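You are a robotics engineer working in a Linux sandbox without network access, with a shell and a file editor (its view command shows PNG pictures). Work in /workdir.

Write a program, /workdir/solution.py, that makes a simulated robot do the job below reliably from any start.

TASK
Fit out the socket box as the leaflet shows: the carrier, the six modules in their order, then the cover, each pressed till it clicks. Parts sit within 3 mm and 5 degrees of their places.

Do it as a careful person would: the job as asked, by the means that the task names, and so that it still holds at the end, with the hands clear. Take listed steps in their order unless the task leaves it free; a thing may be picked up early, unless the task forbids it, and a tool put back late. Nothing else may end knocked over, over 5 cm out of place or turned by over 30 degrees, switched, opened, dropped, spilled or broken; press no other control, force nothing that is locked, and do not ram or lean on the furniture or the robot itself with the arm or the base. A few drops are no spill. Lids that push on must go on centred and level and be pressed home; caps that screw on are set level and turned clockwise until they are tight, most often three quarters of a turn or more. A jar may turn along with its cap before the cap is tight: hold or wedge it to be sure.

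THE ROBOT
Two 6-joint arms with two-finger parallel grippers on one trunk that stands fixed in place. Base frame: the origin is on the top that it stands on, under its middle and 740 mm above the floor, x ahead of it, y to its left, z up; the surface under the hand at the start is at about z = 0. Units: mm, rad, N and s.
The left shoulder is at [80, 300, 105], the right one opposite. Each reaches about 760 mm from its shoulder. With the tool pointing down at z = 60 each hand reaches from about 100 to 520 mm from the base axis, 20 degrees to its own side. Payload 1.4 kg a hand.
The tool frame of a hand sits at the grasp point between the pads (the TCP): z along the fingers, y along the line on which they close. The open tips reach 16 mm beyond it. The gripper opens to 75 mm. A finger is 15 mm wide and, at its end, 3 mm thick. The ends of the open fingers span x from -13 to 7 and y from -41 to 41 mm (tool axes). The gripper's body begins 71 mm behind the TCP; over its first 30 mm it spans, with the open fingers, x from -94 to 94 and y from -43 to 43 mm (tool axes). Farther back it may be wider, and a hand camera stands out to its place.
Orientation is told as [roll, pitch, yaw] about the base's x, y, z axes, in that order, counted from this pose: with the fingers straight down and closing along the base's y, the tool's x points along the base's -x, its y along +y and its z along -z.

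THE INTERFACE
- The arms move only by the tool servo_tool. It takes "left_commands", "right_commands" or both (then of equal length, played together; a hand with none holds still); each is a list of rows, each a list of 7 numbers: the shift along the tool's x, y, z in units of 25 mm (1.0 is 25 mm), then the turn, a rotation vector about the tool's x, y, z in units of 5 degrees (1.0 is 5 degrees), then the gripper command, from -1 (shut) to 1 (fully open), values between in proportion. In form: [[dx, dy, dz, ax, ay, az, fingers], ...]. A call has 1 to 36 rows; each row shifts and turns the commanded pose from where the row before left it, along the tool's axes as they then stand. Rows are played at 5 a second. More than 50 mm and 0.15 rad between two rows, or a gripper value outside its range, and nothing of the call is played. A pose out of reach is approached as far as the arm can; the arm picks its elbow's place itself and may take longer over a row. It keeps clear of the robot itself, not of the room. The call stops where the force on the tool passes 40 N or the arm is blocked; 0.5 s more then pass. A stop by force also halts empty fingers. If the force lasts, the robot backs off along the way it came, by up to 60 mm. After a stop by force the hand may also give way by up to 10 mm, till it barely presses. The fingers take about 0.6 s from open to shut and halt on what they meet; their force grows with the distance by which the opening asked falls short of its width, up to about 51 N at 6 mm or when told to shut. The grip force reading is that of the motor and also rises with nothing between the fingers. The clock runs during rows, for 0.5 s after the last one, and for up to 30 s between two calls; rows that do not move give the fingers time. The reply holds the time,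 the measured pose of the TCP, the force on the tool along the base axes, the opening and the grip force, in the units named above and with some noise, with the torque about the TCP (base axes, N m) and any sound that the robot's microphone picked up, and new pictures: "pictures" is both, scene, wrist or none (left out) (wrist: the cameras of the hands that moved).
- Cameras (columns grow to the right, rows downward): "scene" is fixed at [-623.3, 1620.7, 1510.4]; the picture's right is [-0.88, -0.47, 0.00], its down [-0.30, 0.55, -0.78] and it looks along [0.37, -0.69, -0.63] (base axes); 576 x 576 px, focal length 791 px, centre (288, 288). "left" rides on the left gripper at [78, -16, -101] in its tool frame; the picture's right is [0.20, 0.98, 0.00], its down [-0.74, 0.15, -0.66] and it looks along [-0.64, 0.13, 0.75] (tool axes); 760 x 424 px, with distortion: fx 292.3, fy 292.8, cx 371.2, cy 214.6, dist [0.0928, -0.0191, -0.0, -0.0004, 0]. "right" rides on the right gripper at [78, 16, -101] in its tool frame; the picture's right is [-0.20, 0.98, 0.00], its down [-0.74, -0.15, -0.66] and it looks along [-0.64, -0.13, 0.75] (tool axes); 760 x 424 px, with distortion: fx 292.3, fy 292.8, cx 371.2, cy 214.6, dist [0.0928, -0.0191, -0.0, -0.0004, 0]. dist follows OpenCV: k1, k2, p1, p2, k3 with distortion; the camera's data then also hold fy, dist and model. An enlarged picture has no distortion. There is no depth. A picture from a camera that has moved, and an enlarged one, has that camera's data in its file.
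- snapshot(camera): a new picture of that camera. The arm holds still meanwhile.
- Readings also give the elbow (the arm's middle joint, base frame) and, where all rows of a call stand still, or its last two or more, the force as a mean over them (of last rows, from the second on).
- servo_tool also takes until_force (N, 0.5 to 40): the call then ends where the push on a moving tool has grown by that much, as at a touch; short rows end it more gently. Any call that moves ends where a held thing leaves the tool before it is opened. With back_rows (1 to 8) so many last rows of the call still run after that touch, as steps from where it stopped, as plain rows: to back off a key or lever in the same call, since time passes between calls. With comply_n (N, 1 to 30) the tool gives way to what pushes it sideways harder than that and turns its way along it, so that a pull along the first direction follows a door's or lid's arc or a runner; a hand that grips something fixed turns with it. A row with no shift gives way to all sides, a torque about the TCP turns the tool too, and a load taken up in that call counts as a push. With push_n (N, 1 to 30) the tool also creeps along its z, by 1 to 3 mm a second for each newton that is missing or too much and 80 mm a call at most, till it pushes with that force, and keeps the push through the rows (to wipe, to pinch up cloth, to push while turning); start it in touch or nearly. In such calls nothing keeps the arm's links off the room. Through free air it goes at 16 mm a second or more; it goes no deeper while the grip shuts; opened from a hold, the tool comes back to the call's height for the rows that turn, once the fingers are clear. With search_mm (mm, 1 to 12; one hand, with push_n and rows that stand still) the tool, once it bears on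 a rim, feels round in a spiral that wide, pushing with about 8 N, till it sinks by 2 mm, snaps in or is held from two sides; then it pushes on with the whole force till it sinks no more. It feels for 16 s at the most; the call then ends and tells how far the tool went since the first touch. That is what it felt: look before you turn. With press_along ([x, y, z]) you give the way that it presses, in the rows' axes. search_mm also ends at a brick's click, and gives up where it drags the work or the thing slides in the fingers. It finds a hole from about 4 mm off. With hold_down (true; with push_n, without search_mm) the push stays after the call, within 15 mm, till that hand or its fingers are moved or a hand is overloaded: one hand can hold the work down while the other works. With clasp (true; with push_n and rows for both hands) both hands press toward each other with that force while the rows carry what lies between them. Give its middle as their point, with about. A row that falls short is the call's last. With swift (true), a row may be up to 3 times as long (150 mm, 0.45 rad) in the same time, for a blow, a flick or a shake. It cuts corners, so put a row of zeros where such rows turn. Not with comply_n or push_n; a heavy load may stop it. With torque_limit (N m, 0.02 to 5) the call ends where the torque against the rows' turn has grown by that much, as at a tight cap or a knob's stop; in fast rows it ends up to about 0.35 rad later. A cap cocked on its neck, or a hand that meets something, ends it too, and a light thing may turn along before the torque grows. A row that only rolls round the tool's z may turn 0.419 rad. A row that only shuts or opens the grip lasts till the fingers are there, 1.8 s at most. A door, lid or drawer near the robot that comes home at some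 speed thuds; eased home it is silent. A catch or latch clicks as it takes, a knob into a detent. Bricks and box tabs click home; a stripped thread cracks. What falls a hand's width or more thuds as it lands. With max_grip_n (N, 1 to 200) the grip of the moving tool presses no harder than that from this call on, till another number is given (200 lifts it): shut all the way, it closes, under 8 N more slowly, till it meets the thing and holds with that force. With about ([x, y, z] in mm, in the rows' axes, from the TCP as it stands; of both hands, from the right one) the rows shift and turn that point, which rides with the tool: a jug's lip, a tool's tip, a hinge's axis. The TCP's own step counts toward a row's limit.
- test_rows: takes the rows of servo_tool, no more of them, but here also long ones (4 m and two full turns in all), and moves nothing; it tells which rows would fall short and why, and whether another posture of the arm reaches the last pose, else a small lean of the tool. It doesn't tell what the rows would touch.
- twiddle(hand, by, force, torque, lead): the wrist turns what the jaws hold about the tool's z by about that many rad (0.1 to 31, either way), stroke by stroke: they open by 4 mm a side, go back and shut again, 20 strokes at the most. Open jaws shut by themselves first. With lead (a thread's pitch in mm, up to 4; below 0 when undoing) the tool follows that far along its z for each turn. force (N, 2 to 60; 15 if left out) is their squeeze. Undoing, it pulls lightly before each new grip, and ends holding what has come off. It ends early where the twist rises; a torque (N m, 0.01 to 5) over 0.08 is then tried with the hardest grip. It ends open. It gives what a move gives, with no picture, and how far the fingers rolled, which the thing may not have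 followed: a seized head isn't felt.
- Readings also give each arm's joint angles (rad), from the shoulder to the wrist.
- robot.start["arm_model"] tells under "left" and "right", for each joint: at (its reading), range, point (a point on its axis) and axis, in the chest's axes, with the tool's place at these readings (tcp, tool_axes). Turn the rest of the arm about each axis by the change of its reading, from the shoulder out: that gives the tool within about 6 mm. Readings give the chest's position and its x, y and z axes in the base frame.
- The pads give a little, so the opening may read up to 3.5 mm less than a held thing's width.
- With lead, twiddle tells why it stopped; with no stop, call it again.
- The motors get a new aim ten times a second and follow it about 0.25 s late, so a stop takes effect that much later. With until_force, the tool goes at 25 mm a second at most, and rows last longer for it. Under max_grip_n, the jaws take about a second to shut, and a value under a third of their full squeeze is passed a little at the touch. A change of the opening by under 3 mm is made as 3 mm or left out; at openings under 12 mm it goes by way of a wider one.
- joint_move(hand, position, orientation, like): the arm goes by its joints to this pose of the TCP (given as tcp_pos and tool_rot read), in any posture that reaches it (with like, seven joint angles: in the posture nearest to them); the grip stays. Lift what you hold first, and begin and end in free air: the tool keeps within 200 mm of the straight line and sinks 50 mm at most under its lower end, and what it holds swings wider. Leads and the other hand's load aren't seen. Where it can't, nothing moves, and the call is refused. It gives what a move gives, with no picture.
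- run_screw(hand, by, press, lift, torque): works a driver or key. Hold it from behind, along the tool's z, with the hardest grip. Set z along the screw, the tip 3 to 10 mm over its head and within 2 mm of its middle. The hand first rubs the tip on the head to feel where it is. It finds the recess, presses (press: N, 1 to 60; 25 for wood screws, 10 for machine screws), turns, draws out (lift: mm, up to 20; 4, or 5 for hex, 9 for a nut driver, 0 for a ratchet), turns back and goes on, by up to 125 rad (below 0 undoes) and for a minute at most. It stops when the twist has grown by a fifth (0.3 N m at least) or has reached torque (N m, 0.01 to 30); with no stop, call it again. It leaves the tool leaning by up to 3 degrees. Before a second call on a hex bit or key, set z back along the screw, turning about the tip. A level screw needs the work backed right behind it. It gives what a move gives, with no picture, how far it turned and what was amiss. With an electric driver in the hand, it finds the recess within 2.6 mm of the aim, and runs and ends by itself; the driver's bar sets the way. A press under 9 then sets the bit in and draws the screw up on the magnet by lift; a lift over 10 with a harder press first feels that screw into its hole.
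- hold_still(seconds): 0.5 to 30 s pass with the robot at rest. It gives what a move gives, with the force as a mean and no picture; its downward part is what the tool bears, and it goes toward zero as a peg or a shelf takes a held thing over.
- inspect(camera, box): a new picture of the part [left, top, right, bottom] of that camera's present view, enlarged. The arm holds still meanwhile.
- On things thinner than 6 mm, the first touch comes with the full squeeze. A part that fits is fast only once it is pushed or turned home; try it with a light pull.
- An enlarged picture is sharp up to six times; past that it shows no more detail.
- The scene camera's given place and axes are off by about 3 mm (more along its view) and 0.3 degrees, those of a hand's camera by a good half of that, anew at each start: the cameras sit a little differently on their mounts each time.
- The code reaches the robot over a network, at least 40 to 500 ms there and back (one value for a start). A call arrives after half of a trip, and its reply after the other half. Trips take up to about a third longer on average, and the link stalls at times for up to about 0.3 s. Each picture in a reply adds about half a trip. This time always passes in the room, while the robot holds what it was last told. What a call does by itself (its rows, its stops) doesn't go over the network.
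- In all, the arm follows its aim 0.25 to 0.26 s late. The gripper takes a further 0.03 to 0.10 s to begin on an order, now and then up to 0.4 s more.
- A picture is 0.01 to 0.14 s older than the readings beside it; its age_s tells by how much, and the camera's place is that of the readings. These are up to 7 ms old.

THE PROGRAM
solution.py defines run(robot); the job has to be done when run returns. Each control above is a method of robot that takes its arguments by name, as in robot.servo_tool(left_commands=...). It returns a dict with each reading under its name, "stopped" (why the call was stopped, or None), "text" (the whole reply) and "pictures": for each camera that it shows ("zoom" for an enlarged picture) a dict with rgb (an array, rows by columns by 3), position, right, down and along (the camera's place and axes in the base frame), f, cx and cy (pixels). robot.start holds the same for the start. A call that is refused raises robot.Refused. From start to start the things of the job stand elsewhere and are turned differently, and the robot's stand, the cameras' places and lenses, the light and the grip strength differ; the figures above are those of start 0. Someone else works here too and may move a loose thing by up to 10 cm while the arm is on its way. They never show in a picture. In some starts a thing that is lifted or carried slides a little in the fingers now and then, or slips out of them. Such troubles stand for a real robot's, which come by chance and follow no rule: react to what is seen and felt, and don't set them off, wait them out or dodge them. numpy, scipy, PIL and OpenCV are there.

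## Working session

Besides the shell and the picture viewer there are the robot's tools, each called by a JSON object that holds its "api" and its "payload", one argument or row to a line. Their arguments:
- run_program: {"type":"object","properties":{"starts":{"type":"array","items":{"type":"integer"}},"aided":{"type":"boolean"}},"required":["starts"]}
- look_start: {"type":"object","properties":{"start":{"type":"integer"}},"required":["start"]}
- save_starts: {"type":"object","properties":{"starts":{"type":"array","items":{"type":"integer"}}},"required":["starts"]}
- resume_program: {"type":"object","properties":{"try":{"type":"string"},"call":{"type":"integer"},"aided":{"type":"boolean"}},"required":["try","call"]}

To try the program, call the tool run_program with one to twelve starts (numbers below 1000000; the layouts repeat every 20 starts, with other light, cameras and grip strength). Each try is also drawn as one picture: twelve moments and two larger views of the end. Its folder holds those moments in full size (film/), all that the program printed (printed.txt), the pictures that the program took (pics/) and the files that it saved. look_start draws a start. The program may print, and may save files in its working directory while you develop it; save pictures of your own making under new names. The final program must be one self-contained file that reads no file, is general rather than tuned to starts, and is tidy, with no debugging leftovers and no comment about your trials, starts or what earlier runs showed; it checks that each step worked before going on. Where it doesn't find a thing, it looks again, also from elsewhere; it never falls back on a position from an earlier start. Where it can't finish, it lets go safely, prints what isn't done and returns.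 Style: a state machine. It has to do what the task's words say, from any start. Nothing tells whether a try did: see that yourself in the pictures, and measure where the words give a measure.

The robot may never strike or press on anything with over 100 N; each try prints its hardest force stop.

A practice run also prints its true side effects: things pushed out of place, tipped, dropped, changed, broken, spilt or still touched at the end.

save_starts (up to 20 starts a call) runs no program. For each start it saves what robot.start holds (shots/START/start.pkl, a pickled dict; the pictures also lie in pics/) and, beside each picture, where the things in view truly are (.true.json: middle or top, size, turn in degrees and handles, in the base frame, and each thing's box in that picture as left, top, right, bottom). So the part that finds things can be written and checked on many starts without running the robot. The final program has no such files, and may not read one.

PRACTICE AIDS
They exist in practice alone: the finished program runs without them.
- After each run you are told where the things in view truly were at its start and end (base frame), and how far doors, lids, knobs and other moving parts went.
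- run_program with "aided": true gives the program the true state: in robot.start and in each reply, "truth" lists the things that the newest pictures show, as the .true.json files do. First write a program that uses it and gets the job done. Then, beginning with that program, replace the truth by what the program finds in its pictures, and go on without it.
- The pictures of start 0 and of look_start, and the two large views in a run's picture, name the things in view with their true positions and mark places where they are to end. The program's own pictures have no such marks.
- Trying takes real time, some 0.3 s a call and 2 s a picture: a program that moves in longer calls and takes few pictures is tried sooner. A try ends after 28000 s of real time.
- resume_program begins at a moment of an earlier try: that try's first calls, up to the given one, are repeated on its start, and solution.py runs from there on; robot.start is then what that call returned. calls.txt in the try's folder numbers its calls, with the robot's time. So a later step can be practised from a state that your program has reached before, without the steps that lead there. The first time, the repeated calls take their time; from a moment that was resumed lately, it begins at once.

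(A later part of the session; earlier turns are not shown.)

```bash
cd /workdir && cat src/p2*.py src/p3*.py
```

```text
# ---------------------------------------------------------------- pictures and edge fitting

def sample(image, pixels, border=cv2.BORDER_REPLICATE):
    """The image read between its pixels, at an array of (column, row) pairs."""
    grid = np.asarray(pixels, np.float32)
    values = cv2.remap(image, grid.reshape(len(grid), -1, 2), None, cv2.INTER_LINEAR, borderMode=border)
    return values.reshape(grid.shape[:-1] + image.shape[2:])


def edge_field(image, blocked):
    """Edge strength (0 to 1) times the cosine and sine of twice the edge's angle."""
    log = np.log(image + 20)
    gx, gy = cv2.Sobel(log, -1, 1, 0) / 8, cv2.Sobel(log, -1, 0, 1) / 8
    xx, yy, xy = (gx * gx).sum(2), (gy * gy).sum(2), (gx * gy).sum(2)
    field = np.dstack([yy - xx, -2 * xy]) / (xx + yy + 0.05 ** 2)[..., None]
    field[cv2.dilate(blocked, np.ones((3, 3), np.uint8)) > 0] = 0
    return field


def doubled(tangents):
    angle = 2 * np.arctan2(tangents[:, 1], tangents[:, 0])
    return np.c_[np.cos(angle), np.sin(angle)].astype(np.float32)


class View:
    """A picture, its lens, the camera's pose, and the pixels that something nearer blocks."""

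    def __init__(self, rgb, focal, centre, radial, camera):
        self.image = cv2.GaussianBlur(rgb.astype(np.float32), (0, 0), 0.7)
        self.focal, self.centre, self.radial = np.array(focal), np.array(centre), radial
        self.camera = camera
        self.size = np.array(rgb.shape[1::-1])
        self.blocked = np.zeros(rgb.shape[:2], np.uint8)
        self.wood = np.median(self.image[::8, ::8].reshape(-1, 3), axis=0)
        self.arm = self.joints = None

    @classmethod
    def of(cls, picture):
        u, _, vt = np.linalg.svd(np.c_[picture['right'], picture['down'], picture['along']])
        return cls(picture['rgb'], (picture['f'], picture.get('fy', picture['f'])),
                   (picture['cx'] - 0.5, picture['cy'] - 0.5), picture.get('dist', (0, 0))[:2],
                   pose(u @ vt, picture['position']))

    def project(self, points):
        """Pixels of points given in the camera's axes."""
        flat = points[..., :2] / np.maximum(points[..., 2:], 1)
        r2 = np.minimum((flat * flat).sum(-1, keepdims=True), 3)
        return self.centre + self.focal * flat * (1 + self.radial[0] * r2 + self.radial[1] * r2 * r2)

    def pixels(self, points):
        return self.project(carry(inverse(self.camera), points))

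    def rays(self, pixels):
        flat = bent = (pixels - self.centre) / self.focal
        for _ in range(6 if self.radial[0] else 0):
            r2 = (flat * flat).sum(-1, keepdims=True)
            flat = bent / (1 + self.radial[0] * r2 + self.radial[1] * r2 * r2)
        return np.concatenate([flat, np.ones_like(flat[..., :1])], -1)

    def shows(self, pixels):
        inside = ((pixels > 3) & (pixels < self.size - 4)).all(-1)
        column, row = pixels[inside].round().astype(int).T
        inside[inside] = self.blocked[row, column] == 0
        return inside

    def grain(self, point):
        """About how many mm a pixel covers at that point."""
        return max(carry(inverse(self.camera), point)[2], 30) / self.focal[0]

    def block(self, hulls, margin):
        """Blocks what lies behind convex things, each given by its corners."""
        for corners in hulls:
            local = carry(inverse(self.camera), corners)
            spread = np.linspace(local[:, None], local, 5).reshape(-1, 3)
            grown = (spread[:, None] + CORNERS * margin).reshape(-1, 3)
            grown = grown[grown[:, 2] > 0.5 * length(grown[:, :2])]
            if len(grown):
                cv2.fillConvexPoly(self.blocked, cv2.convexHull(self.project(grown).astype(np.int32)), 1)

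    def balance(self, tint):
        """Takes the wood to be of this tint, and as light as most of the picture."""
        free = self.image[::6, ::6][self.blocked[::6, ::6] == 0]
        if len(free):
            self.wood = tint / tint.mean() * np.percentile(free.mean(1), 60)

    def share_shown(self, shape, placed):
        points = carry(inverse(self.camera) @ placed, shape.points[::3])
        return (self.shows(self.project(points)) & (points[:, 2] > 20)).mean()

    def patch(self, point, radius, grain):
        """The surroundings of a point, as a camera aimed at it would see them."""
        offset = carry(inverse(self.camera), point)
        aim = turn(unit(np.cross(EZ, offset)) * np.arccos(unit(offset)[2]))
        half, focal = int(radius / grain), length(offset) / grain
        steps = np.arange(-half, half + 1) / focal
        rays = np.dstack([*np.meshgrid(steps, steps), np.ones((2 * half + 1,) * 2)]) @ aim.T
        source = self.project(rays * 1000)
        shrink = grain / self.grain(point)
        image = cv2.GaussianBlur(self.image, (0, 0), 0.4 * shrink) if shrink > 1.5 else self.image
        out = View(sample(image, source), (focal, focal), (half, half), (0, 0), self.camera @ pose(aim))
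        out.blocked, out.wood = (~self.shows(source)).astype(np.uint8), self.wood
        return out


class Fit:
    """A shape's pose as seen in a view, with how well and how much of it was seen."""

    def __init__(self, view, shape, placed, prior, reaches, spots=True):
        self.view, self.shape = view, shape
        weight = np.diag(np.asarray(prior, float) ** -2) if np.ndim(prior) == 1 else prior
        grain = view.grain(carry(placed, shape.centre))
        self.pose = placed
        for reach in reaches:
            reach = max(reach / grain, 0.9)
            self.match(reach)
            for _ in range(3):
                misses, jacobian = self.misses()
                trust = 0.3 * self.strength / (misses ** 2 + (0.5 * reach) ** 2)
                self.information = jacobian.T @ (jacobian * trust[:, None])
                pull = jacobian.T @ (trust * misses) + weight @ step_between(placed, self.pose, shape.centre)
                self.pose = nudged(self.pose, -np.linalg.solve(self.information + weight, pull), shape.centre)
        support = self.strength * np.exp(-0.5 * (self.misses()[0] / reach) ** 2)
        self.edges = float(support.sum() / (len(support) + 3))
        self.paint = self.paint_match() if spots and shape.spots else 1.0
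        self.score = self.edges * (0.3 + 0.7 * self.paint) * ramp(self.seen, -0.1, 0.6)

    def match(self, reach):
        """Finds the picture's edge next to each visible point of the shape's edges."""
        view, shape = self.view, self.shape
        local = inverse(view.camera) @ self.pose
        open_to_eye = ~shape.hides(shape.points, inverse(local)[:3, 3])
        points = carry(local, shape.points)
        seen = open_to_eye & (points[:, 2] > 20) & view.shows(view.project(points))
        self.seen = seen.sum() / max(open_to_eye.sum(), 1)
        self.points, self.index, points = shape.points[seen], np.nonzero(seen)[0], points[seen]
        self.strength, self.planes = np.zeros(0), np.zeros((0, 3))
        if not seen.any():
            return
        pixels = view.project(points)
        tangents = view.project(points + shape.tangents[seen] @ local[:3, :3].T) - pixels
        normals = unit(tangents) @ [[0, 1], [-1, 0]]
        offsets = np.arange(-int(2.5 * reach + 2), int(2.5 * reach + 2) + 1)
        grid = (pixels[:, None, None] + offsets[:, None, None] * normals[:, None, None]
                + np.linspace(-1, 1, 5)[:, None] * tangents[:, None, None])
        profile = sample(view.image, grid).mean(2)
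        slope, offsets = length(profile[:, 2:] - profile[:, :-2]) / 2, offsets[1:-1]
        contrast = slope / (profile[:, 1:-1].mean(2) + 20)
        strength = contrast / (contrast + 0.04) * (contrast > 0.008)
        peak = np.pad((slope[:, 1:-1] >= slope[:, 2:]) & (slope[:, 1:-1] > slope[:, :-2]), ((0, 0), (1, 1)))
        merit = peak * strength * np.exp(-0.5 * (offsets / reach) ** 2)
        rows, best = np.arange(len(pixels)), np.clip(merit.argmax(1), 1, len(offsets) - 2)
        before, at, after = (slope[rows, best + k] for k in (-1, 0, 1))
        fine = np.clip(0.5 * (before - after) / np.minimum(before - 2 * at + after, -1e-6), -0.5, 0.5)
        found = pixels + (offsets[best] + fine)[:, None] * normals
        planes = unit(np.cross(view.rays(found), view.rays(found + unit(tangents))))
        per_pixel = np.abs((planes * (view.rays(found + normals) - view.rays(found))).sum(1)) * points[:, 2]
        self.planes = planes / np.maximum(per_pixel, 1e-3)[:, None]
        self.strength = np.where(merit[rows, best] > 0, strength[rows, best], 0)

    def misses(self):
        """Distances in pixels from the matched edges, and how a nudge changes them."""
        local = inverse(self.view.camera) @ self.pose
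        normals = self.planes @ local[:3, :3]
        return ((carry(local, self.points) * self.planes).sum(1),
                np.c_[normals, np.cross(self.points - self.shape.centre, normals)])

    def weight(self):
        """How firmly the fit pins the pose down, given that the camera's own pose is a little off."""
        local = inverse(self.view.camera) @ self.pose
        back, lever = local[:3, :3].T, carry(local, self.shape.centre)
        spread = np.block([[back, -back @ np.cross(np.eye(3), lever)], [np.zeros((3, 3)), back]])
        shake = np.repeat([0.7, 0.003] if self.view.arm else [4.0, 0.006], 3)
        own = np.linalg.inv(0.1 * self.information + np.diag([1e-4] * 3 + [4] * 3))
        return np.linalg.inv(own + spread * shake ** 2 @ spread.T)

    def paint_match(self):
        """How well the visible spots show their paints; the worst paint counts the most."""
        shape = self.shape
        pixels = self.view.pixels(carry(self.pose, shape.spot_points))
        eye = carry(inverse(self.pose), self.view.camera[:3, 3])
        seen = self.view.shows(pixels) & ~shape.hides(shape.spot_points, eye)
        if not seen.any():
            return 0.7
        paints = shape.spot_paints[seen]
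        shown = paint_shares(sample(self.view.image, pixels[seen]), self.view.wood)[np.arange(len(paints)), paints]
        return float(0.5 * shown.mean() + 0.5 * min(shown[paints == p].mean() for p in set(paints)))


def ramp(value, low, high):
    return np.clip((value - low) / (high - low), 0, 1)


def paint_shares(rgb, wood):
    """How much each colour looks like each of the paints, judged against the table's wood."""
    log = np.log((rgb + 8) / (wood + 8)).astype(np.float32)
    a, b, light = log[..., 0] - log[..., 1], log[..., 1] - log[..., 2], log.mean(-1)
    red = ramp(a - np.maximum(b, 0), 0.15, 0.3) * ramp(b, 0.18, 0.08)
    yellow = ramp(b - 0.8 * a, 0.11, 0.2) * ramp(a + 0.1 * light, -0.2, -0.1)
    green = ramp(a + 0.1 * light, -0.12, -0.22) * ramp(b - 0.5 * a, 0.02, 0.11)
    blue = ramp(b, -0.2, -0.27) * ramp(a, 0.1, 0)
    orange = ramp(a - 0.3 * b, 0.12, 0.25) * ramp(b, -0.07, 0.02)
    plain, grey = 1 - np.maximum.reduce([red, yellow, green, blue]), ramp(b, -0.06, -0.11)
    dark = plain * np.maximum(ramp(light, -0.5, -0.9), grey * ramp(light, 0.25, 0))
    white = plain * ramp(light, -0.8, -0.3) * (0.4 + 0.6 * grey * ramp(light, -0.3, 0.15))
    return np.stack([dark, white, red, yellow, green, blue, orange], -1)


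def slide(view, shape, guesses, radius, grain, keep):
    """Slides each guess over the picture; gives the best few, each where it fits best."""
    middle = carry(guesses[0], shape.centre)
    depth = length(middle - view.camera[:3, 3])
    extent = shape.radius * min(1.8, depth / max(depth - 0.7 * shape.radius, 1))
    patch = view.patch(middle, extent + radius, grain)
    maps = np.dstack([edge_field(patch.image, patch.blocked),
                      paint_shares(patch.image, patch.wood) * (patch.blocked == 0)[..., None]])
    span = int(radius / grain)
    maps = np.pad(cv2.GaussianBlur(maps, (0, 0), 1.3).transpose(2, 0, 1), ((0, 0), (span, span), (span, span)))
    windows = np.lib.stride_tricks.sliding_window_view(maps, (2 * span + 1,) * 2, (1, 2))[..., ::2, ::2]
    thin = slice(None, None, max(1, len(shape.points) // 160))
    points, tangents = shape.points[thin], shape.tangents[thin]

    def shown(model_points, local):
        pixels = patch.project(carry(local, model_points))
        open_to_eye = ~shape.hides(model_points, inverse(local)[:3, 3])
        seen = open_to_eye & ((pixels > 0) & (pixels < patch.size - 1)).all(1)
        return seen, pixels[seen], max(open_to_eye.sum(), 1)

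    found = []
    for guess in guesses:
        local = inverse(patch.camera) @ guess
        seen, pixels, count = shown(points, local)
        angles = doubled(patch.project(carry(local, points[seen] + tangents[seen])) - pixels)
        column, row = pixels.round().astype(int).T
        score = np.einsum('nc,cnij->ij', angles, windows[:2, row, column]) / count
        seen, pixels, count = shown(shape.spot_points, local)
        column, row = pixels.round().astype(int).T
        score += 0.4 * windows[2 + shape.spot_paints[seen], row, column].sum(0) / max(count, 20)
        down, right = (np.array(np.unravel_index(score.argmax(), score.shape)) * 2 - span) / patch.focal
        found.append((score.max(), patch.camera @ pose(turn((-down, right, 0))) @ local))
    found.sort(key=lambda entry: -entry[0])
    return [placed for _, placed in found[:keep]]


# ---------------------------------------------------------------- the arms' geometry

# Joint angles here count from the pose with the upper arm upright and the rest pointing
# ahead, about z, y, y, y, z and x, and are alike for both arms.
SHOULDER, UPPER_ARM = np.array([20.0, 0, 105]), np.array([0, 0, 264.0])
FOREARM, WRIST = np.array([245.0, 0, 60]), np.array([74.0, 0, 0])
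FLANGE = pose([[0, 0, 1], [0, 1, 0], [-1, 0, 0]], (166.3, 0, -44))
JOINT_LOW = np.array([-2.58, -1.536, -1.25, -1.536, -1.4, -2.059])
JOINT_HIGH = np.array([2.58, 2.059, 1.484, 1.536, 1.4, 2.059])
FULL_OPEN, TIP = 75.0, 16.0

# How far off an arm may be: its joints' zeros, their sag, the camera's mount, the arm's foot.
ARM_SPREADS = np.r_[0.015, 0.015, 0.015, 0.05, 0.05, 0.05, [0.005] * 3, [1.5] * 3, [0.003] * 3, [20] * 3, 0.01, 0.01, 0.001]

# Balls (x, z, radius) that fill a finger, and balls (x, y, z, radius) round the rest of the hand.
FINGER_BALLS = np.array([(5.5, 14.5, 1.5), (-3.5, 14.5, 1.5), (4, 4, 3), (-6, 4, 3), (-14, 4, 3),
                         (3, -8, 5), (-12, -8, 5), (-25, -8, 5), (0, -24, 10), (-18, -24, 10),
                         (-35, -24, 10), (-2, -45, 14), (-28, -45, 14), (-54, -45, 14), (-84, -60, 13)])
HAND_BALLS = np.array([(-82, 30, -74, 17), (-82, -30, -74, 17), (0, 30, -72, 17), (0, -30, -72, 17),
                       (-80, 0, -92, 21), (-44, 0, -95, 36), (-44, 0, -130, 36), (-44, 0, -166, 48),
                       (20, 10, -115, 14), (50, 13, -115, 14), (84, 17, -108, 21)], float)


def finger_hulls(width):
    """The corners of the two fingers, in tool axes."""
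    outline = [(7, 16, 3), (-5, 16, 3), (8, -12, 8), (-34, -12, 8), (9, -45, 21), (9, -76, 21), (-94, -58, 21)]
    return [np.array([(x, side * (width / 2 + depth), z) for x, z, thick in outline for depth in (0, thick)])
            for side in (1, -1)]


def body_hull():
    return (-42, 0, -86) + CORNERS * (52, 44, 15)


def to_segment(points, a, b):
    """Distances of points (n, k, 3) from the segments a to b (n, 3)."""
    way, offsets = (b - a)[:, None], points - a[:, None]
    share = np.clip((offsets * way).sum(-1) / (way * way).sum(-1), 0, 1)
    return length(offsets - share[..., None] * way)


class Obstacles:
    """Blocks, each a pose and its half sizes, and a floor below which all is solid."""

    def __init__(self, blocks, floor):
        self.blocks, self.floor = blocks, floor

    def gaps(self, points):
        """How far each point of each set lies from the floor or a block near it."""
        points = points.astype(np.float32)
        gaps, low, high = points[..., 2] - self.floor, points.min(1) - 90, points.max(1) + 90
        for placed, half in self.blocks:
            reach = np.abs(placed[:3, :3]) @ half
            near = ((placed[:3, 3] + reach > low) & (placed[:3, 3] - reach < high)).all(1)
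            out = np.abs(carry(inverse(placed).astype(np.float32), points[near])) - np.float32(half)
            x, y, z = out[..., 0], out[..., 1], out[..., 2]
            outside = np.sqrt(np.maximum(x, 0) ** 2 + np.maximum(y, 0) ** 2 + np.maximum(z, 0) ** 2)
            gaps[near] = np.minimum(gaps[near], outside + np.minimum(np.maximum(np.maximum(x, y), z), 0))
        return gaps


class Chain:
    """One arm's kinematics. The joints as read differ from the true ones by the calibration."""

    def __init__(self, side):
        self.side = side
        self.sign = 1 if side == 'left' else -1
        self.base = np.array([60.0, 300.0 * self.sign, 0.0])
        self.calibration = np.zeros(len(ARM_SPREADS))

    def frames(self, q):
        """The shoulder, elbow, wrist pitch and wrist points, the last link's axes and the tool."""
        heading = turns(2, q[..., 0])
        upper, fore, last = (heading @ turns(1, q[..., 1:k].sum(-1)) for k in (2, 3, 4))
        shoulder = self.base + heading @ SHOULDER
        elbow = shoulder + upper @ UPPER_ARM
        pitch = elbow + fore @ FOREARM
        wrist = pitch + last @ WRIST
        tool = pose(last @ turns(2, q[..., 4]) @ turns(0, q[..., 5]), wrist) @ FLANGE
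        return shoulder, elbow, pitch, wrist, last, tool

    def forward(self, q):
        return self.frames(q)[-1]

    def backward(self, tool):
        """The joints for a tool pose; not a number where it is out of reach."""
        flange = tool @ inverse(FLANGE)
        wrist = flange[..., :3, 3] - self.base
        heading = np.arctan2(wrist[..., 1], wrist[..., 0])
        M = turns(2, -heading) @ flange[..., :3, :3]
        pitch = np.arctan2(-M[..., 2, 0], M[..., 0, 0])
        pitch = np.where(pitch < -np.pi / 2, pitch + 2 * np.pi, pitch)
        out = length(wrist[..., :2]) - SHOULDER[0] - WRIST[0] * np.cos(pitch)
        up = wrist[..., 2] - SHOULDER[2] + WRIST[0] * np.sin(pitch)
        a, b, c = UPPER_ARM[2], length(FOREARM), np.hypot(out, up)
        cosine = (a * a + c * c - b * b) / (2 * a * c)
        upper = np.arctan2(out, up) - np.arccos(np.where(np.abs(cosine) < 1, cosine, np.nan))
        fore = np.arctan2(out - a * np.sin(upper), up - a * np.cos(upper)) - np.arctan2(FOREARM[0], FOREARM[2])
        fore = np.where(fore < -np.pi, fore + 2 * np.pi, fore)
        return np.stack([heading, upper, fore - upper, pitch - fore, np.arcsin(np.clip(M[..., 1, 0], -1, 1)),
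                         np.arctan2(-M[..., 1, 2], M[..., 1, 1])], -1)

    def offsets(self, q, calibration):
        """True less read joint angles: a fixed part, and a sag that grows with the overhang."""
        shoulder, elbow, pitch, _, _, tool = self.frames(q)
        ahead = turns(2, q[..., 0])[..., 0]
        hand = carry(tool, np.array([-40.0, 0, -110]))
        levers = [((mass - joint) * ahead).sum(-1) / 250
                  for mass, joint in (((hand + pitch + elbow) / 3, shoulder), ((hand + pitch) / 2, elbow), (hand, pitch))]
        zero = np.zeros(q.shape[:-1])
        return calibration[:6] + np.stack([zero, *(c * v for c, v in zip(calibration[6:9], levers)), zero, zero], -1)

    def tool_at(self, q, calibration=None):
        """Where the tool truly is when the joints read q."""
        calibration = self.calibration if calibration is None else calibration
        footing = nudged(np.eye(4), calibration[15:], self.base)
        return footing @ self.forward(q + self.offsets(q, calibration))

    def joints_for(self, tool):
        """What the joints read when the tool truly is at that pose."""
        footing = nudged(np.eye(4), self.calibration[15:], self.base)
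        q = self.backward(inverse(footing) @ tool)
        return q - self.offsets(q - self.offsets(q, self.calibration), self.calibration)

    @staticmethod
    def slack(q):
        """The least angle left to a joint's limit."""
        return np.nan_to_num(np.minimum(q - JOINT_LOW, JOINT_HIGH - q).min(-1), nan=-1)

    def hand_balls(self, width, load=None):
        x, z, radius = FINGER_BALLS.T
        balls = [np.c_[x, side * (width / 2 + np.minimum(radius, 12)), z, radius] for side in (1, -1)]
        balls.append(HAND_BALLS * (1, -self.sign, 1, 1))
        return np.vstack(balls if load is None else balls + [load])

    def clearance(self, q, obstacles, width, load=None, wary=0.0):
        """The least gap of the arm, the hand and its load to the room and the arm itself.

        The warier, the less a gap counts that lies far from the fingertips.
        """
        shoulder, elbow, pitch, wrist, last, _ = self.frames(q + self.offsets(q, self.calibration))
        hand = self.hand_balls(width, load)
        points = carry(self.tool_at(q), hand[:, :3])
        links = np.stack([wrist + 40 * last[..., 2], pitch, 0.67 * pitch + 0.33 * elbow,
                          0.33 * pitch + 0.67 * elbow, elbow, (elbow + shoulder) / 2], 1)
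        gaps = obstacles.gaps(np.concatenate([points, links], 1)) - np.r_[hand[:, 3], 48, 48, 40, 40, 55, 50]
        bulky = np.nonzero((hand[:, 3] > 12) | (np.arange(len(hand)) >= 2 * len(FINGER_BALLS)))[0]
        for a, b, radius in ((shoulder, elbow, 36), (self.base + 0 * shoulder, shoulder, 50)):
            gaps[:, bulky] = np.minimum(gaps[:, bulky], to_segment(points[:, bulky], a, b) - hand[bulky, 3] - radius)
        camera = 2 * len(FINGER_BALLS) + len(HAND_BALLS) - 1
        gaps[:, camera] = np.minimum(gaps[:, camera], to_segment(points[:, None, camera], elbow, pitch)[:, 0] - 45)
        remote = np.r_[np.minimum(np.hypot(hand[:, 0], hand[:, 2] - TIP) / 150, 1), np.ones(6)]
        return (gaps / (1 + wary * remote)).min(1)

    def jacobian(self, q, point):
        """How a point of the tool shifts, and how the tool turns, with each joint (base axes)."""
        tools = self.tool_at(np.vstack([q, q + 1e-4 * np.eye(6)]))
        spins = turn_of(tools[1:, :3, :3] @ tools[0, :3, :3].T)
        return np.c_[carry(tools[1:], point) - carry(tools[0], point), spins].T / 1e-4

    def between(self, a, b, stride):
        """Joint angles from a to b, so spaced that no part of the hand moves farther than the stride."""
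        sweep = carry(self.forward(np.linspace(a, b, 5)), np.array([(0, 0, 30), (100, 0, -100), (-100, 0, -70)]))
        steps = length(np.diff(sweep, axis=0)).max() * 4 / stride
        return np.linspace(a, b, int(steps) + 2)

    def route(self, start, goal, obstacles, width, load, rng):
        """Joint angles to pass on a clear way from start to goal, or None."""
        ends = self.clearance(np.array([start, goal]), obstacles, width, load)
        tips = self.forward(np.array([start, goal]))[:, :3, 3]

        def shortfall(a, b, wanted):
            path = self.between(a, b, 14)
            away = length(self.forward(path)[:, None, :3, 3] - tips)
            needed = np.minimum(wanted, (ends - 2 + 0.12 * away).min(1))
            return (needed - self.clearance(path, obstacles, width, load)).max()

        def raised(q, amount):
            lift = rng.uniform(0, 1, 3) * amount
            via = q + (0, -lift[0], lift[0] * rng.uniform(-0.5, 1.2) - 0.6 * lift[1], 0.6 * lift[1], 0, 0)
            return np.clip(via + rng.normal(size=6) * 0.25 * lift[2], JOINT_LOW + 0.08, JOINT_HIGH - 0.08)

        for wanted, tries in ((25, 40), (15, 60), (7, 150)):
            if shortfall(start, goal, wanted) <= 0:
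                return [goal]
            heads, tails = [start], [goal]
            for k in range(tries):
                amount, share = 0.25 + 1.0 * k / tries, rng.uniform(0, 0.6)
                head, tail = raised(start + share * (goal - start), amount), raised(goal + share * (start - goal), amount)
                if shortfall(start, head, wanted) <= 0:
                    heads.append(head)
                    for via in tails[:1] + tails[:0:-1][:4]:
                        if shortfall(head, via, wanted) <= 0:
                            return [head, via, goal]
                if shortfall(tail, goal, wanted) <= 0:
                    tails.append(tail)
                    for via in heads[:1] + heads[:0:-1][:4]:
                        if shortfall(via, tail, wanted) <= 0:
                            return [via, tail, goal]
        return None
```

```bash
cd /workdir && cat src/p4*.py src/p5*.py
```

```text
# ---------------------------------------------------------------- finding things

def prior_along(frame, placed, sigmas):
    """A fit's prior, given as spreads along and about the axes of a frame."""
    axes = np.kron(np.eye(2), frame[:3, :3].T @ placed[:3, :3])
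    return axes.T @ np.diag(np.asarray(sigmas, float) ** -2) @ axes


def about_middle(shape, middle, rotations):
    return [pose(rotation, middle - rotation @ shape.centre) for rotation in rotations]


def seek(view, shape, guesses, radius, sigmas, keep=3, frame=np.eye(4)):
    """Fits of the shape within the radius of the guesses, the best first."""
    grain = 1.0 if shape.radius < 60 else 1.3 if shape.radius < 200 else 2.5
    reaches = [3 * grain, 2 * grain, 1.2 * grain, 0.7 * grain, 0.4 * grain]
    fits = [Fit(view, shape, start, prior_along(frame, start, sigmas), reaches)
            for start in slide(view, shape, guesses, radius, grain, keep)]
    return sorted(fits, key=lambda fit: -fit.score)


def seek_near(view, shape, placed, radius, swing, sigmas):
    """Seeks a shape whose turn about the upright is known to within the swing."""
    step = 2.5 / shape.radius
    angles = np.arange(-int(swing / step), int(swing / step) + 1) * step
    guesses = about_middle(shape, carry(placed, shape.centre), turns(2, angles) @ placed[:3, :3])
    return seek(view, shape, guesses, radius, sigmas, 3 if swing else 1)[0]


def seek_module(view, part, middle, radius, leaning=True):
    """Seeks a module that may lie in any way."""
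    guesses = about_middle(part.shape, middle, part.attitudes(leaning))
    return seek(view, part.shape, guesses, radius, (25, 25, 10, 0.25, 0.25, 0.3), 10 if leaning else 6)


def fused(fits):
    """The pose on which several fits of one thing agree best."""
    first, centre, weights = fits[0].pose, fits[0].shape.centre, [fit.weight() for fit in fits]
    pull = sum(weight @ step_between(first, fit.pose, centre) for weight, fit in zip(weights, fits))
    return nudged(first, np.linalg.solve(sum(weights), pull), centre)


def pins_across(views, placed):
    """Whether a socket's two pin holes lie along its y, where they should lie along its x."""
    darkness = np.zeros(2)
    for view, (k, axis) in product(views, enumerate((EX, EY))):
        eye = carry(inverse(placed), view.camera[:3, 3])
        for hole in (BOWL_FLOOR * EZ + side * 9.5 * axis for side in (1, -1)):
            mouth = hole + (eye - hole) * (CAP_TOP - BOWL_FLOOR) / (eye[2] - BOWL_FLOOR)
            ring = turns(2, np.arange(8) * np.pi / 4) @ EX
            pixels = view.pixels(carry(placed, np.vstack([hole + ring, hole + 4.5 * ring])))
            if eye[2] > 60 and length(mouth[:2]) < 18 and view.shows(pixels).all():
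                light = np.log(sample(view.image, pixels).max(1) + 10)
                darkness[k] += np.median(light[8:]) - np.median(light[:8])
    return darkness[1] > darkness[0] + 0.1


def best_views(views, shape, placed, count):
    """The views that show the most of a shape, and from nearest."""
    middle = carry(placed, shape.centre)
    merits = [view.share_shown(shape, placed) ** 2 * unit(view.camera[:3, 3] - middle)[2] / (view.grain(middle) + 0.3)
              for view in views]
    return [views[k] for k in np.argsort(merits)[::-1][:count] if merits[k] > 0.02]


class TopMap:
    """Edges and paints of several views, laid together on the level plane at one height."""

    CELL, CORNER, CELLS = 2.5, np.array([-20.0, -760.0]), (280, 620)

    def __init__(self, views, height):
        self.height = height
        xs, ys = (self.CORNER[k] + self.CELL * np.arange(self.CELLS[k]) for k in (0, 1))
        self.points = points = np.dstack([*np.meshgrid(xs, ys), np.full(self.CELLS[::-1], height)]).astype(np.float32)
        self.in_reach = (np.hypot(points[..., 0] - 60, np.abs(points[..., 1]) - 300) < 540) & (points[..., 0] > 105)
        total = np.zeros(self.CELLS[::-1] + (2 + len(PAINTS),), np.float32)
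        weights = np.full(self.CELLS[::-1], 0.004, np.float32)
        for view in views:
            local = carry(inverse(view.camera).astype(np.float32), points)
            pixels, steep = view.project(local), (view.camera[2, 3] - height) / length(local)
            seen = view.shows(pixels) & (local[..., 2] > 20) & (steep > 0.33)
            if seen.any():
                left, top, wide, high = cv2.boundingRect(seen.astype(np.uint8))
                window = np.s_[top:top + high, left:left + wide]
                fine = cv2.GaussianBlur(view.image, (0, 0), 0.3 * self.CELL / view.grain(points[seen].mean(0)))
                image = sample(fine, pixels[window])
                weight = (seen * (steep / (np.abs(local[..., 2]) / view.focal[0] + 0.3)) ** 3)[window]
                layers = np.dstack([edge_field(image, (~seen[window]).astype(np.uint8)), paint_shares(image, view.wood)])
                total[window] += layers * weight[..., None]
                weights[window] += weight
        self.layers = total / weights[..., None]

    def peaks(self, score, count, apart):
        """Indices and places of the highest peaks."""
        score, out = score.copy(), []
        for _ in range(count):
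            row, column = np.unravel_index(score.argmax(), score.shape)
            out.append(((row, column), self.CORNER + self.CELL * np.array([column, row])))
            cv2.circle(score, (int(column), int(row)), int(apart / self.CELL), -9, -1)
        return out

    def blobs(self, paint, count):
        """The middles of the strongest blobs of a paint."""
        layer = np.ascontiguousarray(self.layers[..., 2 + PAINTS.index(paint)])
        score = (cv2.GaussianBlur(layer, (0, 0), 3.5) - cv2.GaussianBlur(layer, (0, 0), 12)) * self.in_reach
        return [np.r_[place, self.height] for index, place in self.peaks(score, count, 30) if score[index] > 0.02]

    def within(self, point, radius):
        return length(self.points[..., :2] - point[:2]) < radius

    def places(self, shape, level, yaws, count, zone=1):
        """Likely poses of a level shape whose edges at that level lie in this map's plane."""
        chosen = (np.abs(shape.points[:, 2] - level) < 6) & (np.abs(shape.tangents[:, 2]) < 0.95)
        spots = shape.spot_points[np.abs(shape.spot_points[:, 2] - level) < 6]
        channels = [0, 1] + ([2 + shape.spot_paints[0]] if len(spots) else [])
        half = int(shape.radius / self.CELL) + 2
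        layers = cv2.GaussianBlur(np.ascontiguousarray(self.layers[..., channels]), (0, 0), 1.0)
        layers = np.pad(layers, ((half, half), (half, half), (0, 0)))
        scores = []
        for rotation in turns(2, yaws):
            template = np.zeros((2 * half + 1, 2 * half + 1, len(channels)), np.float32)
            column, row, _ = (shape.points[chosen] @ rotation.T / self.CELL + half).round().astype(int).T
            np.add.at(template[..., :2], (row, column), doubled(shape.tangents[chosen] @ rotation.T) / len(row))
            if len(spots):
                column, row, _ = (spots @ rotation.T / self.CELL + half).round().astype(int).T
                template[row, column, 2] = 0.3 / len(row)
            scores.append(cv2.matchTemplate(layers, template, cv2.TM_CCORR))
        best = np.argmax(scores, axis=0)
        return [flat_pose(*place, self.height - level, yaws[best[index]])
                for index, place in self.peaks(np.max(scores, axis=0) * zone, count, 20)]


def best_of(fits):
    return max((fit for fit in fits if fit is not None), key=lambda fit: fit.score, default=None)


def find_level(views, top_map, shape, level, yaws, sigmas, count=3):
    """The best fit of a flat-lying shape anywhere in the map."""
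    return best_of(seek_near(view, shape, placed, 12, 2.5 * DEG, sigmas)
                   for placed in top_map.places(shape, level, yaws, count) for view in best_views(views, shape, placed, 2))


def find_box(view, shape):
    """The best fit of the box in one view, either way round."""
    return best_of(seek_near(view, shape, placed @ flat_pose(0, 0, 0, end), 25, 4 * DEG, (30, 30, 12, 0.05, 0.05, 0.1))
                   for placed in TopMap([view], RIM).places(shape, RIM, np.arange(0, 180, 3) * DEG, 2) for end in (0, np.pi))


def right_way_round(views, shape, placed):
    """The box's pose or that with its ends swapped: the orange gland and the label tell which."""
    ends, votes = [placed, placed @ HALF_TURN], 0
    for view in best_views(views, shape, placed, 6):
        near = seek_near(view, shape, placed, 60, 6 * DEG, (30, 30, 15, 0.06, 0.06, 0.1)).pose
        fits = [Fit(view, shape, near @ inverse(placed) @ end, (2, 2, 2, 0.02, 0.02, 0.02), (1.5, 1)) for end in ends]
        if best_of(fits).edges > 0.45:
            votes += fits[0].paint - fits[1].paint + 5 * (fits[0].edges - fits[1].edges)
    return ends[int(votes < 0)]


def find_leaflet(views, shape):
    """The leaflet's pose: its foot gives the line it stands on, its panels where along that line."""
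    top_map = TopMap(views, 2)
    foot = find_level(views, top_map, shape, 2, np.arange(-140, -40, 2) * DEG, (20, 20, 5, 0.02, 0.02, 0.05))
    if foot is None or foot.edges < 0.4:
        return None
    found = flat_pose(*foot.pose[:2, 3], 0, yaw_of(foot.pose))
    fits = []
    for panels in range(-2, 3):
        placed = found @ shift(100.3 * panels)
        own = [seek_near(view, shape, placed, 25, 0, (20, 20, 5, 0.02, 0.02, 0.03))
               for view in best_views(views, shape, found, 5)]
        fits.append((sum(fit.seen * (fit.edges - 0.3) for fit in own), placed))
    return max(fits, key=lambda entry: entry[0])[1]


def candidates(views, part, taken):
    """Poses at which the views may show a loose part, the likeliest first, away from the places taken."""
    shape, found = part.shape, []
    for height in (23, RIM + 20):
        top_map = TopMap(views, height)
        if part.frame:
            for placed in top_map.places(shape, 2 * shape.half[2], np.arange(0, 180, 3) * DEG, 3, top_map.in_reach):
                fit = best_of(seek_near(view, shape, placed, 12, 2.5 * DEG, (20, 20, 7, 0.08, 0.06, 0.1))
                              for view in best_views(views, shape, placed, 2))
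                found += [(fit.score, fit.pose)] if fit else []
        else:
            for middle in top_map.blobs(part.paint, 4) + (top_map.blobs('dark', 4) if part.paint == 'white' else []):
                chosen = best_views(views, shape, pose(position=middle - shape.centre), 3)
                for fit in seek_module(chosen[0], part, middle, 28, False)[:2] if chosen else []:
                    others = [seek_near(view, shape, fit.pose, 20, 0, (20, 20, 7, 0.05, 0.05, 0.05)).score for view in chosen[1:]]
                    found.append(((fit.score + max(others, default=0.3)) / 2, fit.pose))
                if found and max(merit for merit, _ in found) > 0.62:
                    break
        taken = list(taken)
        for _, placed in sorted(found, key=lambda entry: -entry[0]):
            middle = carry(placed, shape.centre)
            if all(length(middle - place) > 22 for place in taken):
                taken.append(middle)
                yield placed
        found = []


def recognise(views, part, guess):
    """A loose part's pose in enlarged views of its place, and how well it fits them (0 to 1)."""
    shape, best = part.shape, (0, guess)
    for view in views:
        starts = ([seek_near(view, shape, guess, 20, 4 * DEG, (20, 20, 10, 0.2, 0.1, 0.1))] if part.frame else
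                  seek_module(view, part, carry(guess, shape.centre), 25)[:4])
        for start in starts:
            fits = [seek_near(other, shape, start.pose, 8, 0, (6, 6, 6, 0.1, 0.1, 0.1)) for other in views]
            placed = fused(fits)
            merit = np.mean([Fit(other, shape, placed, (1.5, 1.5, 1.5, 0.01, 0.01, 0.01), (1.5, 0.8, 0.5)).score for other in views])
            if merit > best[0]:
                best = merit, placed
    merit, placed = best
    return merit, placed @ flat_pose(0, 0, 0, np.pi / 2 if part.socket and pins_across(views, placed) else 0)


class Calibration:
    """Works out the box's pose and the arms' errors from all sightings of the box."""

    def __init__(self, arms, box):
        self.arms, self.sightings = arms, []
        self.place = np.r_[box[:2, 3], 0, yaw_of(box)]

    @property
    def box(self):
        return flat_pose(*self.place)

    def add(self, fit):
        view, whiten = fit.view, np.linalg.cholesky(fit.weight()).T
        self.sightings.append((view.arm, view.joints, view.camera, inverse(view.camera) @ fit.pose, fit.shape.centre, whiten))

    def misses(self, values):
        """The sightings' misses, and how far the start poses lie from where they were read."""
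        box, out = flat_pose(*values[:4]), []
        for arm, calibration in zip([*self.arms, None], [*np.split(values[4:], 2), None]):
            own = [sighting[1:] for sighting in self.sightings if sighting[0] is arm]
            if own:
                joints, cameras, seen, centres, whiten = (np.array(column) for column in zip(*own))
                if arm:
                    cameras = nudged(arm.tool_at(joints, calibration), calibration[9:15]) @ arm.given_mount
                out.append((whiten @ step_between(cameras @ seen, box, centres[0])[..., None])[..., 0])
            if arm:
                out.append(step_between(arm.forward(arm.home), arm.tool_at(arm.home, calibration)) * np.repeat([0.4, 0], 3))
        return np.vstack(out)

    def solve(self):
        values = np.concatenate([self.place] + [arm.calibration for arm in self.arms])
        weights = np.r_[0, 0, 0.1, 0, ARM_SPREADS ** -2, ARM_SPREADS ** -2]
        for tolerance in (30, 10, 5, 4):
            misses = self.misses(values)
            trust = np.repeat(1 / (1 + (length(misses) / tolerance) ** 2), 6)
            jacobian = np.array([(self.misses(values + step) - misses).ravel() for step in np.eye(len(values)) * 1e-5]).T / 1e-5
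            values = values - np.linalg.solve(jacobian.T @ (jacobian * trust[:, None]) + np.diag(weights + 1e-6),
                                              jacobian.T @ (trust * misses.ravel()) + weights * values)
        self.place = values[:4]
        for arm, calibration in zip(self.arms, np.split(values[4:], 2)):
            arm.calibration = calibration


# ---------------------------------------------------------------- driving an arm

class Interrupted(Exception):
    """A step did not go as planned; the message says how."""


class Arm(Chain):
    """Moves one arm by its joints, making up for their friction, and takes its pictures."""

    FRICTION = np.array([0.006, 0.014, 0.016, 0.013, 0.012, 0.010])
    STIFFNESS = np.array([80.0, 80, 80, 40, 10, 10])

    def __init__(self, robot, side):
        super().__init__(side)
        self.robot = robot
        self.read(robot.start)
        self.home = self.aim = self.q
        self.in_step = False
        self.lens = View.of(robot.start['pictures'][side])
        self.given_mount = inverse(self.forward(self.q)) @ self.lens.camera
        self.lens.block([carry(self.forward(self.q), hull) for hull in (*finger_hulls(0), body_hull())], 3)
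        self.tint = self.lens.wood
        self.opening = FULL_OPEN
        self.lag = np.array([self.FRICTION, -self.FRICTION]) + (0, 0, -0.003, 0, 0, 0)
        self.held = self.held_width = self.grasp = None

    def read(self, reply):
        rotation = Rotation.from_euler('xyz', reply[self.side + '_tool_rot']).as_matrix() @ DOWN
        self.q = self.backward(pose(rotation, reply[self.side + '_tcp_pos']))
        self.width = reply[self.side + '_gripper_width']
        self.reply = reply

    @property
    def tool(self):
        return self.tool_at(self.q)

    @property
    def mount(self):
        return nudged(np.eye(4), self.calibration[9:15]) @ self.given_mount

    @property
    def load(self):
        """Balls round what the hand holds, in tool axes."""
        if self.held is None:
            return None
        balls = self.held.balls()
        return np.c_[carry(inverse(self.grasp), balls[:, :3]), balls[:, 3]]

    def outlook(self, heading, reach, height, lean):
        """Joint angles for a hand that leans outward; the heading counts toward the other arm."""
        return self.joints_for(flat_pose(*self.base, -self.sign * heading) @ pose(turns(1, -lean) @ DOWN, (reach, 0, height)))

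    @property
    def parked(self):
        return self.outlook(-65 * DEG, 190, 190, 14 * DEG)

    # ------------------------------------------------------------ motion

    def get_in_step(self):
        """Tells the arm afresh where to be, so that the commanded pose is known. Needs free air."""
        aim = np.clip(self.q + self.lag.mean(0), JOINT_LOW + 0.02, JOINT_HIGH - 0.02)
        goal = self.forward(aim)
        try:
            self.read(self.robot.joint_move(hand=self.side, position=goal[:3, 3].tolist(),
                                            orientation=Rotation.from_matrix(goal[:3, :3] @ DOWN).as_euler('xyz').tolist()))
        except self.robot.Refused:
            return
        self.aim, self.in_step = aim, not self.reply['stopped']

    def strides(self, path):
        """How long the steps of a path are, with turns counted like the shifts that a row allows."""
        steps = step_between(self.forward(path[:-1]), self.forward(path[1:]))
        return np.maximum.reduce([length(steps[:, :3]), length(steps[:, 3:]) * 330, np.abs(np.diff(path, axis=0)).max(1) * 250])

    def play(self, aims, **options):
        """Commands these joint angles, one a row; tells whether a click was heard."""
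        aims, clicked = np.vstack([self.aim, np.clip(aims, JOINT_LOW - 0.02, JOINT_HIGH + 0.02)]), False
        pieces = [1 if stride < 48 else int(stride / 25) + 1 for stride in self.strides(aims)]
        aims = np.vstack([np.linspace(a, b, n + 1)[1:] for a, b, n in zip(aims, aims[1:], pieces)])
        for first in range(0, len(aims), 36):
            poses = self.forward(np.vstack([self.aim, aims[first:first + 36]]))
            rows = step_between(poses[:-1], poses[1:]) / np.repeat([25, 5 * DEG], 3)
            rows = np.c_[rows, np.full(len(rows), 2 * self.opening / FULL_OPEN - 1)]
            try:
                self.read(self.robot.servo_tool(**{self.side + '_commands': rows.tolist()}, **options))
            except self.robot.Refused as refusal:
                self.aim, self.in_step = self.q, False
                raise Interrupted(str(refusal))
            self.aim, clicked = aims[first:first + 36][-1], clicked or 'click' in self.reply['text']
            if self.reply['stopped']:
                self.aim, self.in_step = self.q, False
                raise Interrupted(self.reply['stopped'])
        return clicked

    def lead(self, way):
        """How far the command must lie ahead of the joints to move them that way."""
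        return self.lag.mean(0) + np.clip(way / (0.6 * self.FRICTION), -1, 1) * (self.lag[0] - self.lag[1]) / 2

    def follow(self, corners, stride):
        """Goes through these joint angles, easing in and out."""
        corners = [self.q, *corners]
        path = np.vstack([self.q] + [self.between(a, b, 6)[1:] for a, b in zip(corners, corners[1:])])
        run = np.r_[0, np.cumsum(self.strides(path) + 1e-9)]
        count = int(run[-1] / stride) + 4
        speeds = np.minimum(np.minimum(np.arange(1, count + 1), np.arange(count, 0, -1)) / 3, 1)
        path = np.array([np.interp(np.cumsum(speeds) / speeds.sum() * run[-1], run, joint) for joint in path.T]).T
        aims = path + self.lead(np.diff(np.vstack([self.q, path]), axis=0) / speeds[:, None] * min(speeds.sum(), 6))
        return self.play(np.vstack([aims, aims[-1]]))

    def go(self, corners):
        """Goes through these joint angles in free air, and learns from where the joints come to rest."""
        way = corners[-1] - [self.q, *corners][-2]
        self.follow(corners, 34)
        if np.abs(self.q - corners[-1]).max() > 0.06:
            self.aim, self.in_step = self.q, False
            raise Interrupted('the arm fell short')
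        for joint in np.nonzero(np.abs(way) > 3 * self.FRICTION)[0]:
            side = int(way[joint] < 0)
            self.lag[side, joint] += 0.25 * (self.aim[joint] - self.q[joint] - self.lag[side, joint])

    def line(self, goal, stride=10.0):
        """Moves the tool straight to a pose, or as far toward it as it reaches."""
        start = self.tool
        way = step_between(start, goal)
        count = int(length(way[:3]) / 8 + length(way[3:]) / 0.1) + 1
        corners = self.joints_for(np.array([nudged(start, way * k / count) for k in range(1, count + 1)]))
        corners = corners[np.cumprod(self.slack(corners) > min(self.slack(self.q), 0) - 0.015) > 0]
        return len(corners) > 0 and self.follow(corners, stride)

    def settle(self, goal, point, reach, tolerance):
        """Edges the joints on till a point of the tool, and what lies within reach of it, is where it should be."""
        weights = np.array([1, 1, 0.5, 0.5 * reach, 0.5 * reach, reach])
        for _ in range(12):
            tool = self.tool
            miss = weights * np.r_[carry(goal, point) - carry(tool, point), turn_of(goal[:3, :3] @ tool[:3, :3].T)]
            if length(miss) < tolerance:
                return True
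            jacobian = weights[:, None] * self.jacobian(self.q, point)
            way = np.linalg.solve(jacobian.T @ jacobian + 15 ** 2 * np.eye(6), jacobian.T @ miss)
            way[np.abs(way) * length(jacobian.T) < 0.3 * tolerance] = 0
            taut = self.q + self.lag.mean(0) + 0.55 * np.sign(way) * self.FRICTION
            start = np.where(way > 0, np.maximum(self.aim, taut), np.where(way < 0, np.minimum(self.aim, taut), self.aim))
            aim = start + np.sign(way) * np.clip(0.8 * np.abs(way), 0.0015, 0.02)
            aim = np.clip(aim, self.q + self.lag[1] - 0.025, self.q + self.lag[0] + 0.025)
            self.play([start, aim])
        return False

    def push(self, force, point, rest):
        """Bears down with about that force at a point of the tool, from these joint angles."""
        torques = self.jacobian(rest, point)[2] * -force / 1000
        aim = rest + self.lead(torques / self.STIFFNESS / 3) + torques / self.STIFFNESS
        return self.play(np.linspace(self.aim, aim, 4)[1:])

    def relax(self):
        """Takes the strain off the joints."""
        self.play(np.linspace(self.aim, self.q + self.lag.mean(0), 4)[1:])

    def set_fingers(self, opening):
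        if opening != self.opening:
            self.opening = float(np.clip(opening, 0, FULL_OPEN))
            self.play([self.aim] * 2)

    # ------------------------------------------------------------ pictures

    def view_of(self, picture):
        view = View.of(picture)
        self.q = self.backward(view.camera @ inverse(self.given_mount))
        view.arm, view.joints, view.camera = self, self.q, self.tool @ self.mount
        view.block([carry(self.tool, body_hull())], 2)
        view.behind_fingers = view.blocked.copy()
        view.block([carry(self.tool, hull) for hull in finger_hulls(self.width)], 2.5)
        view.balance(self.tint)
        return view

    def look(self):
        """A picture of all that the hand's camera sees."""
        return self.view_of(self.robot.snapshot(camera=self.side)['pictures'][self.side])

    def look_at(self, points):
        """An enlarged picture that takes in these points as far as it can."""
        box = frame_round(self.lens.project(carry(inverse(self.tool @ self.mount), points)), self.lens.size)
        return self.view_of(self.robot.inspect(camera=self.side, box=box)['pictures']['zoom'])


def frame_round(pixels, size):
    """A box of the picture's own proportions, inside it, round the pixels that it shows."""
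    low, high = np.clip(pixels.min(0), 0, size), np.clip(pixels.max(0), 0, size)
    half = size / 2 * np.clip(((high - low) / size).max(), 1 / 6, 1)
    middle = np.clip((low + high) / 2, half, size - half)
    return [int(v) for v in np.r_[middle - half, middle + half].round()]
```

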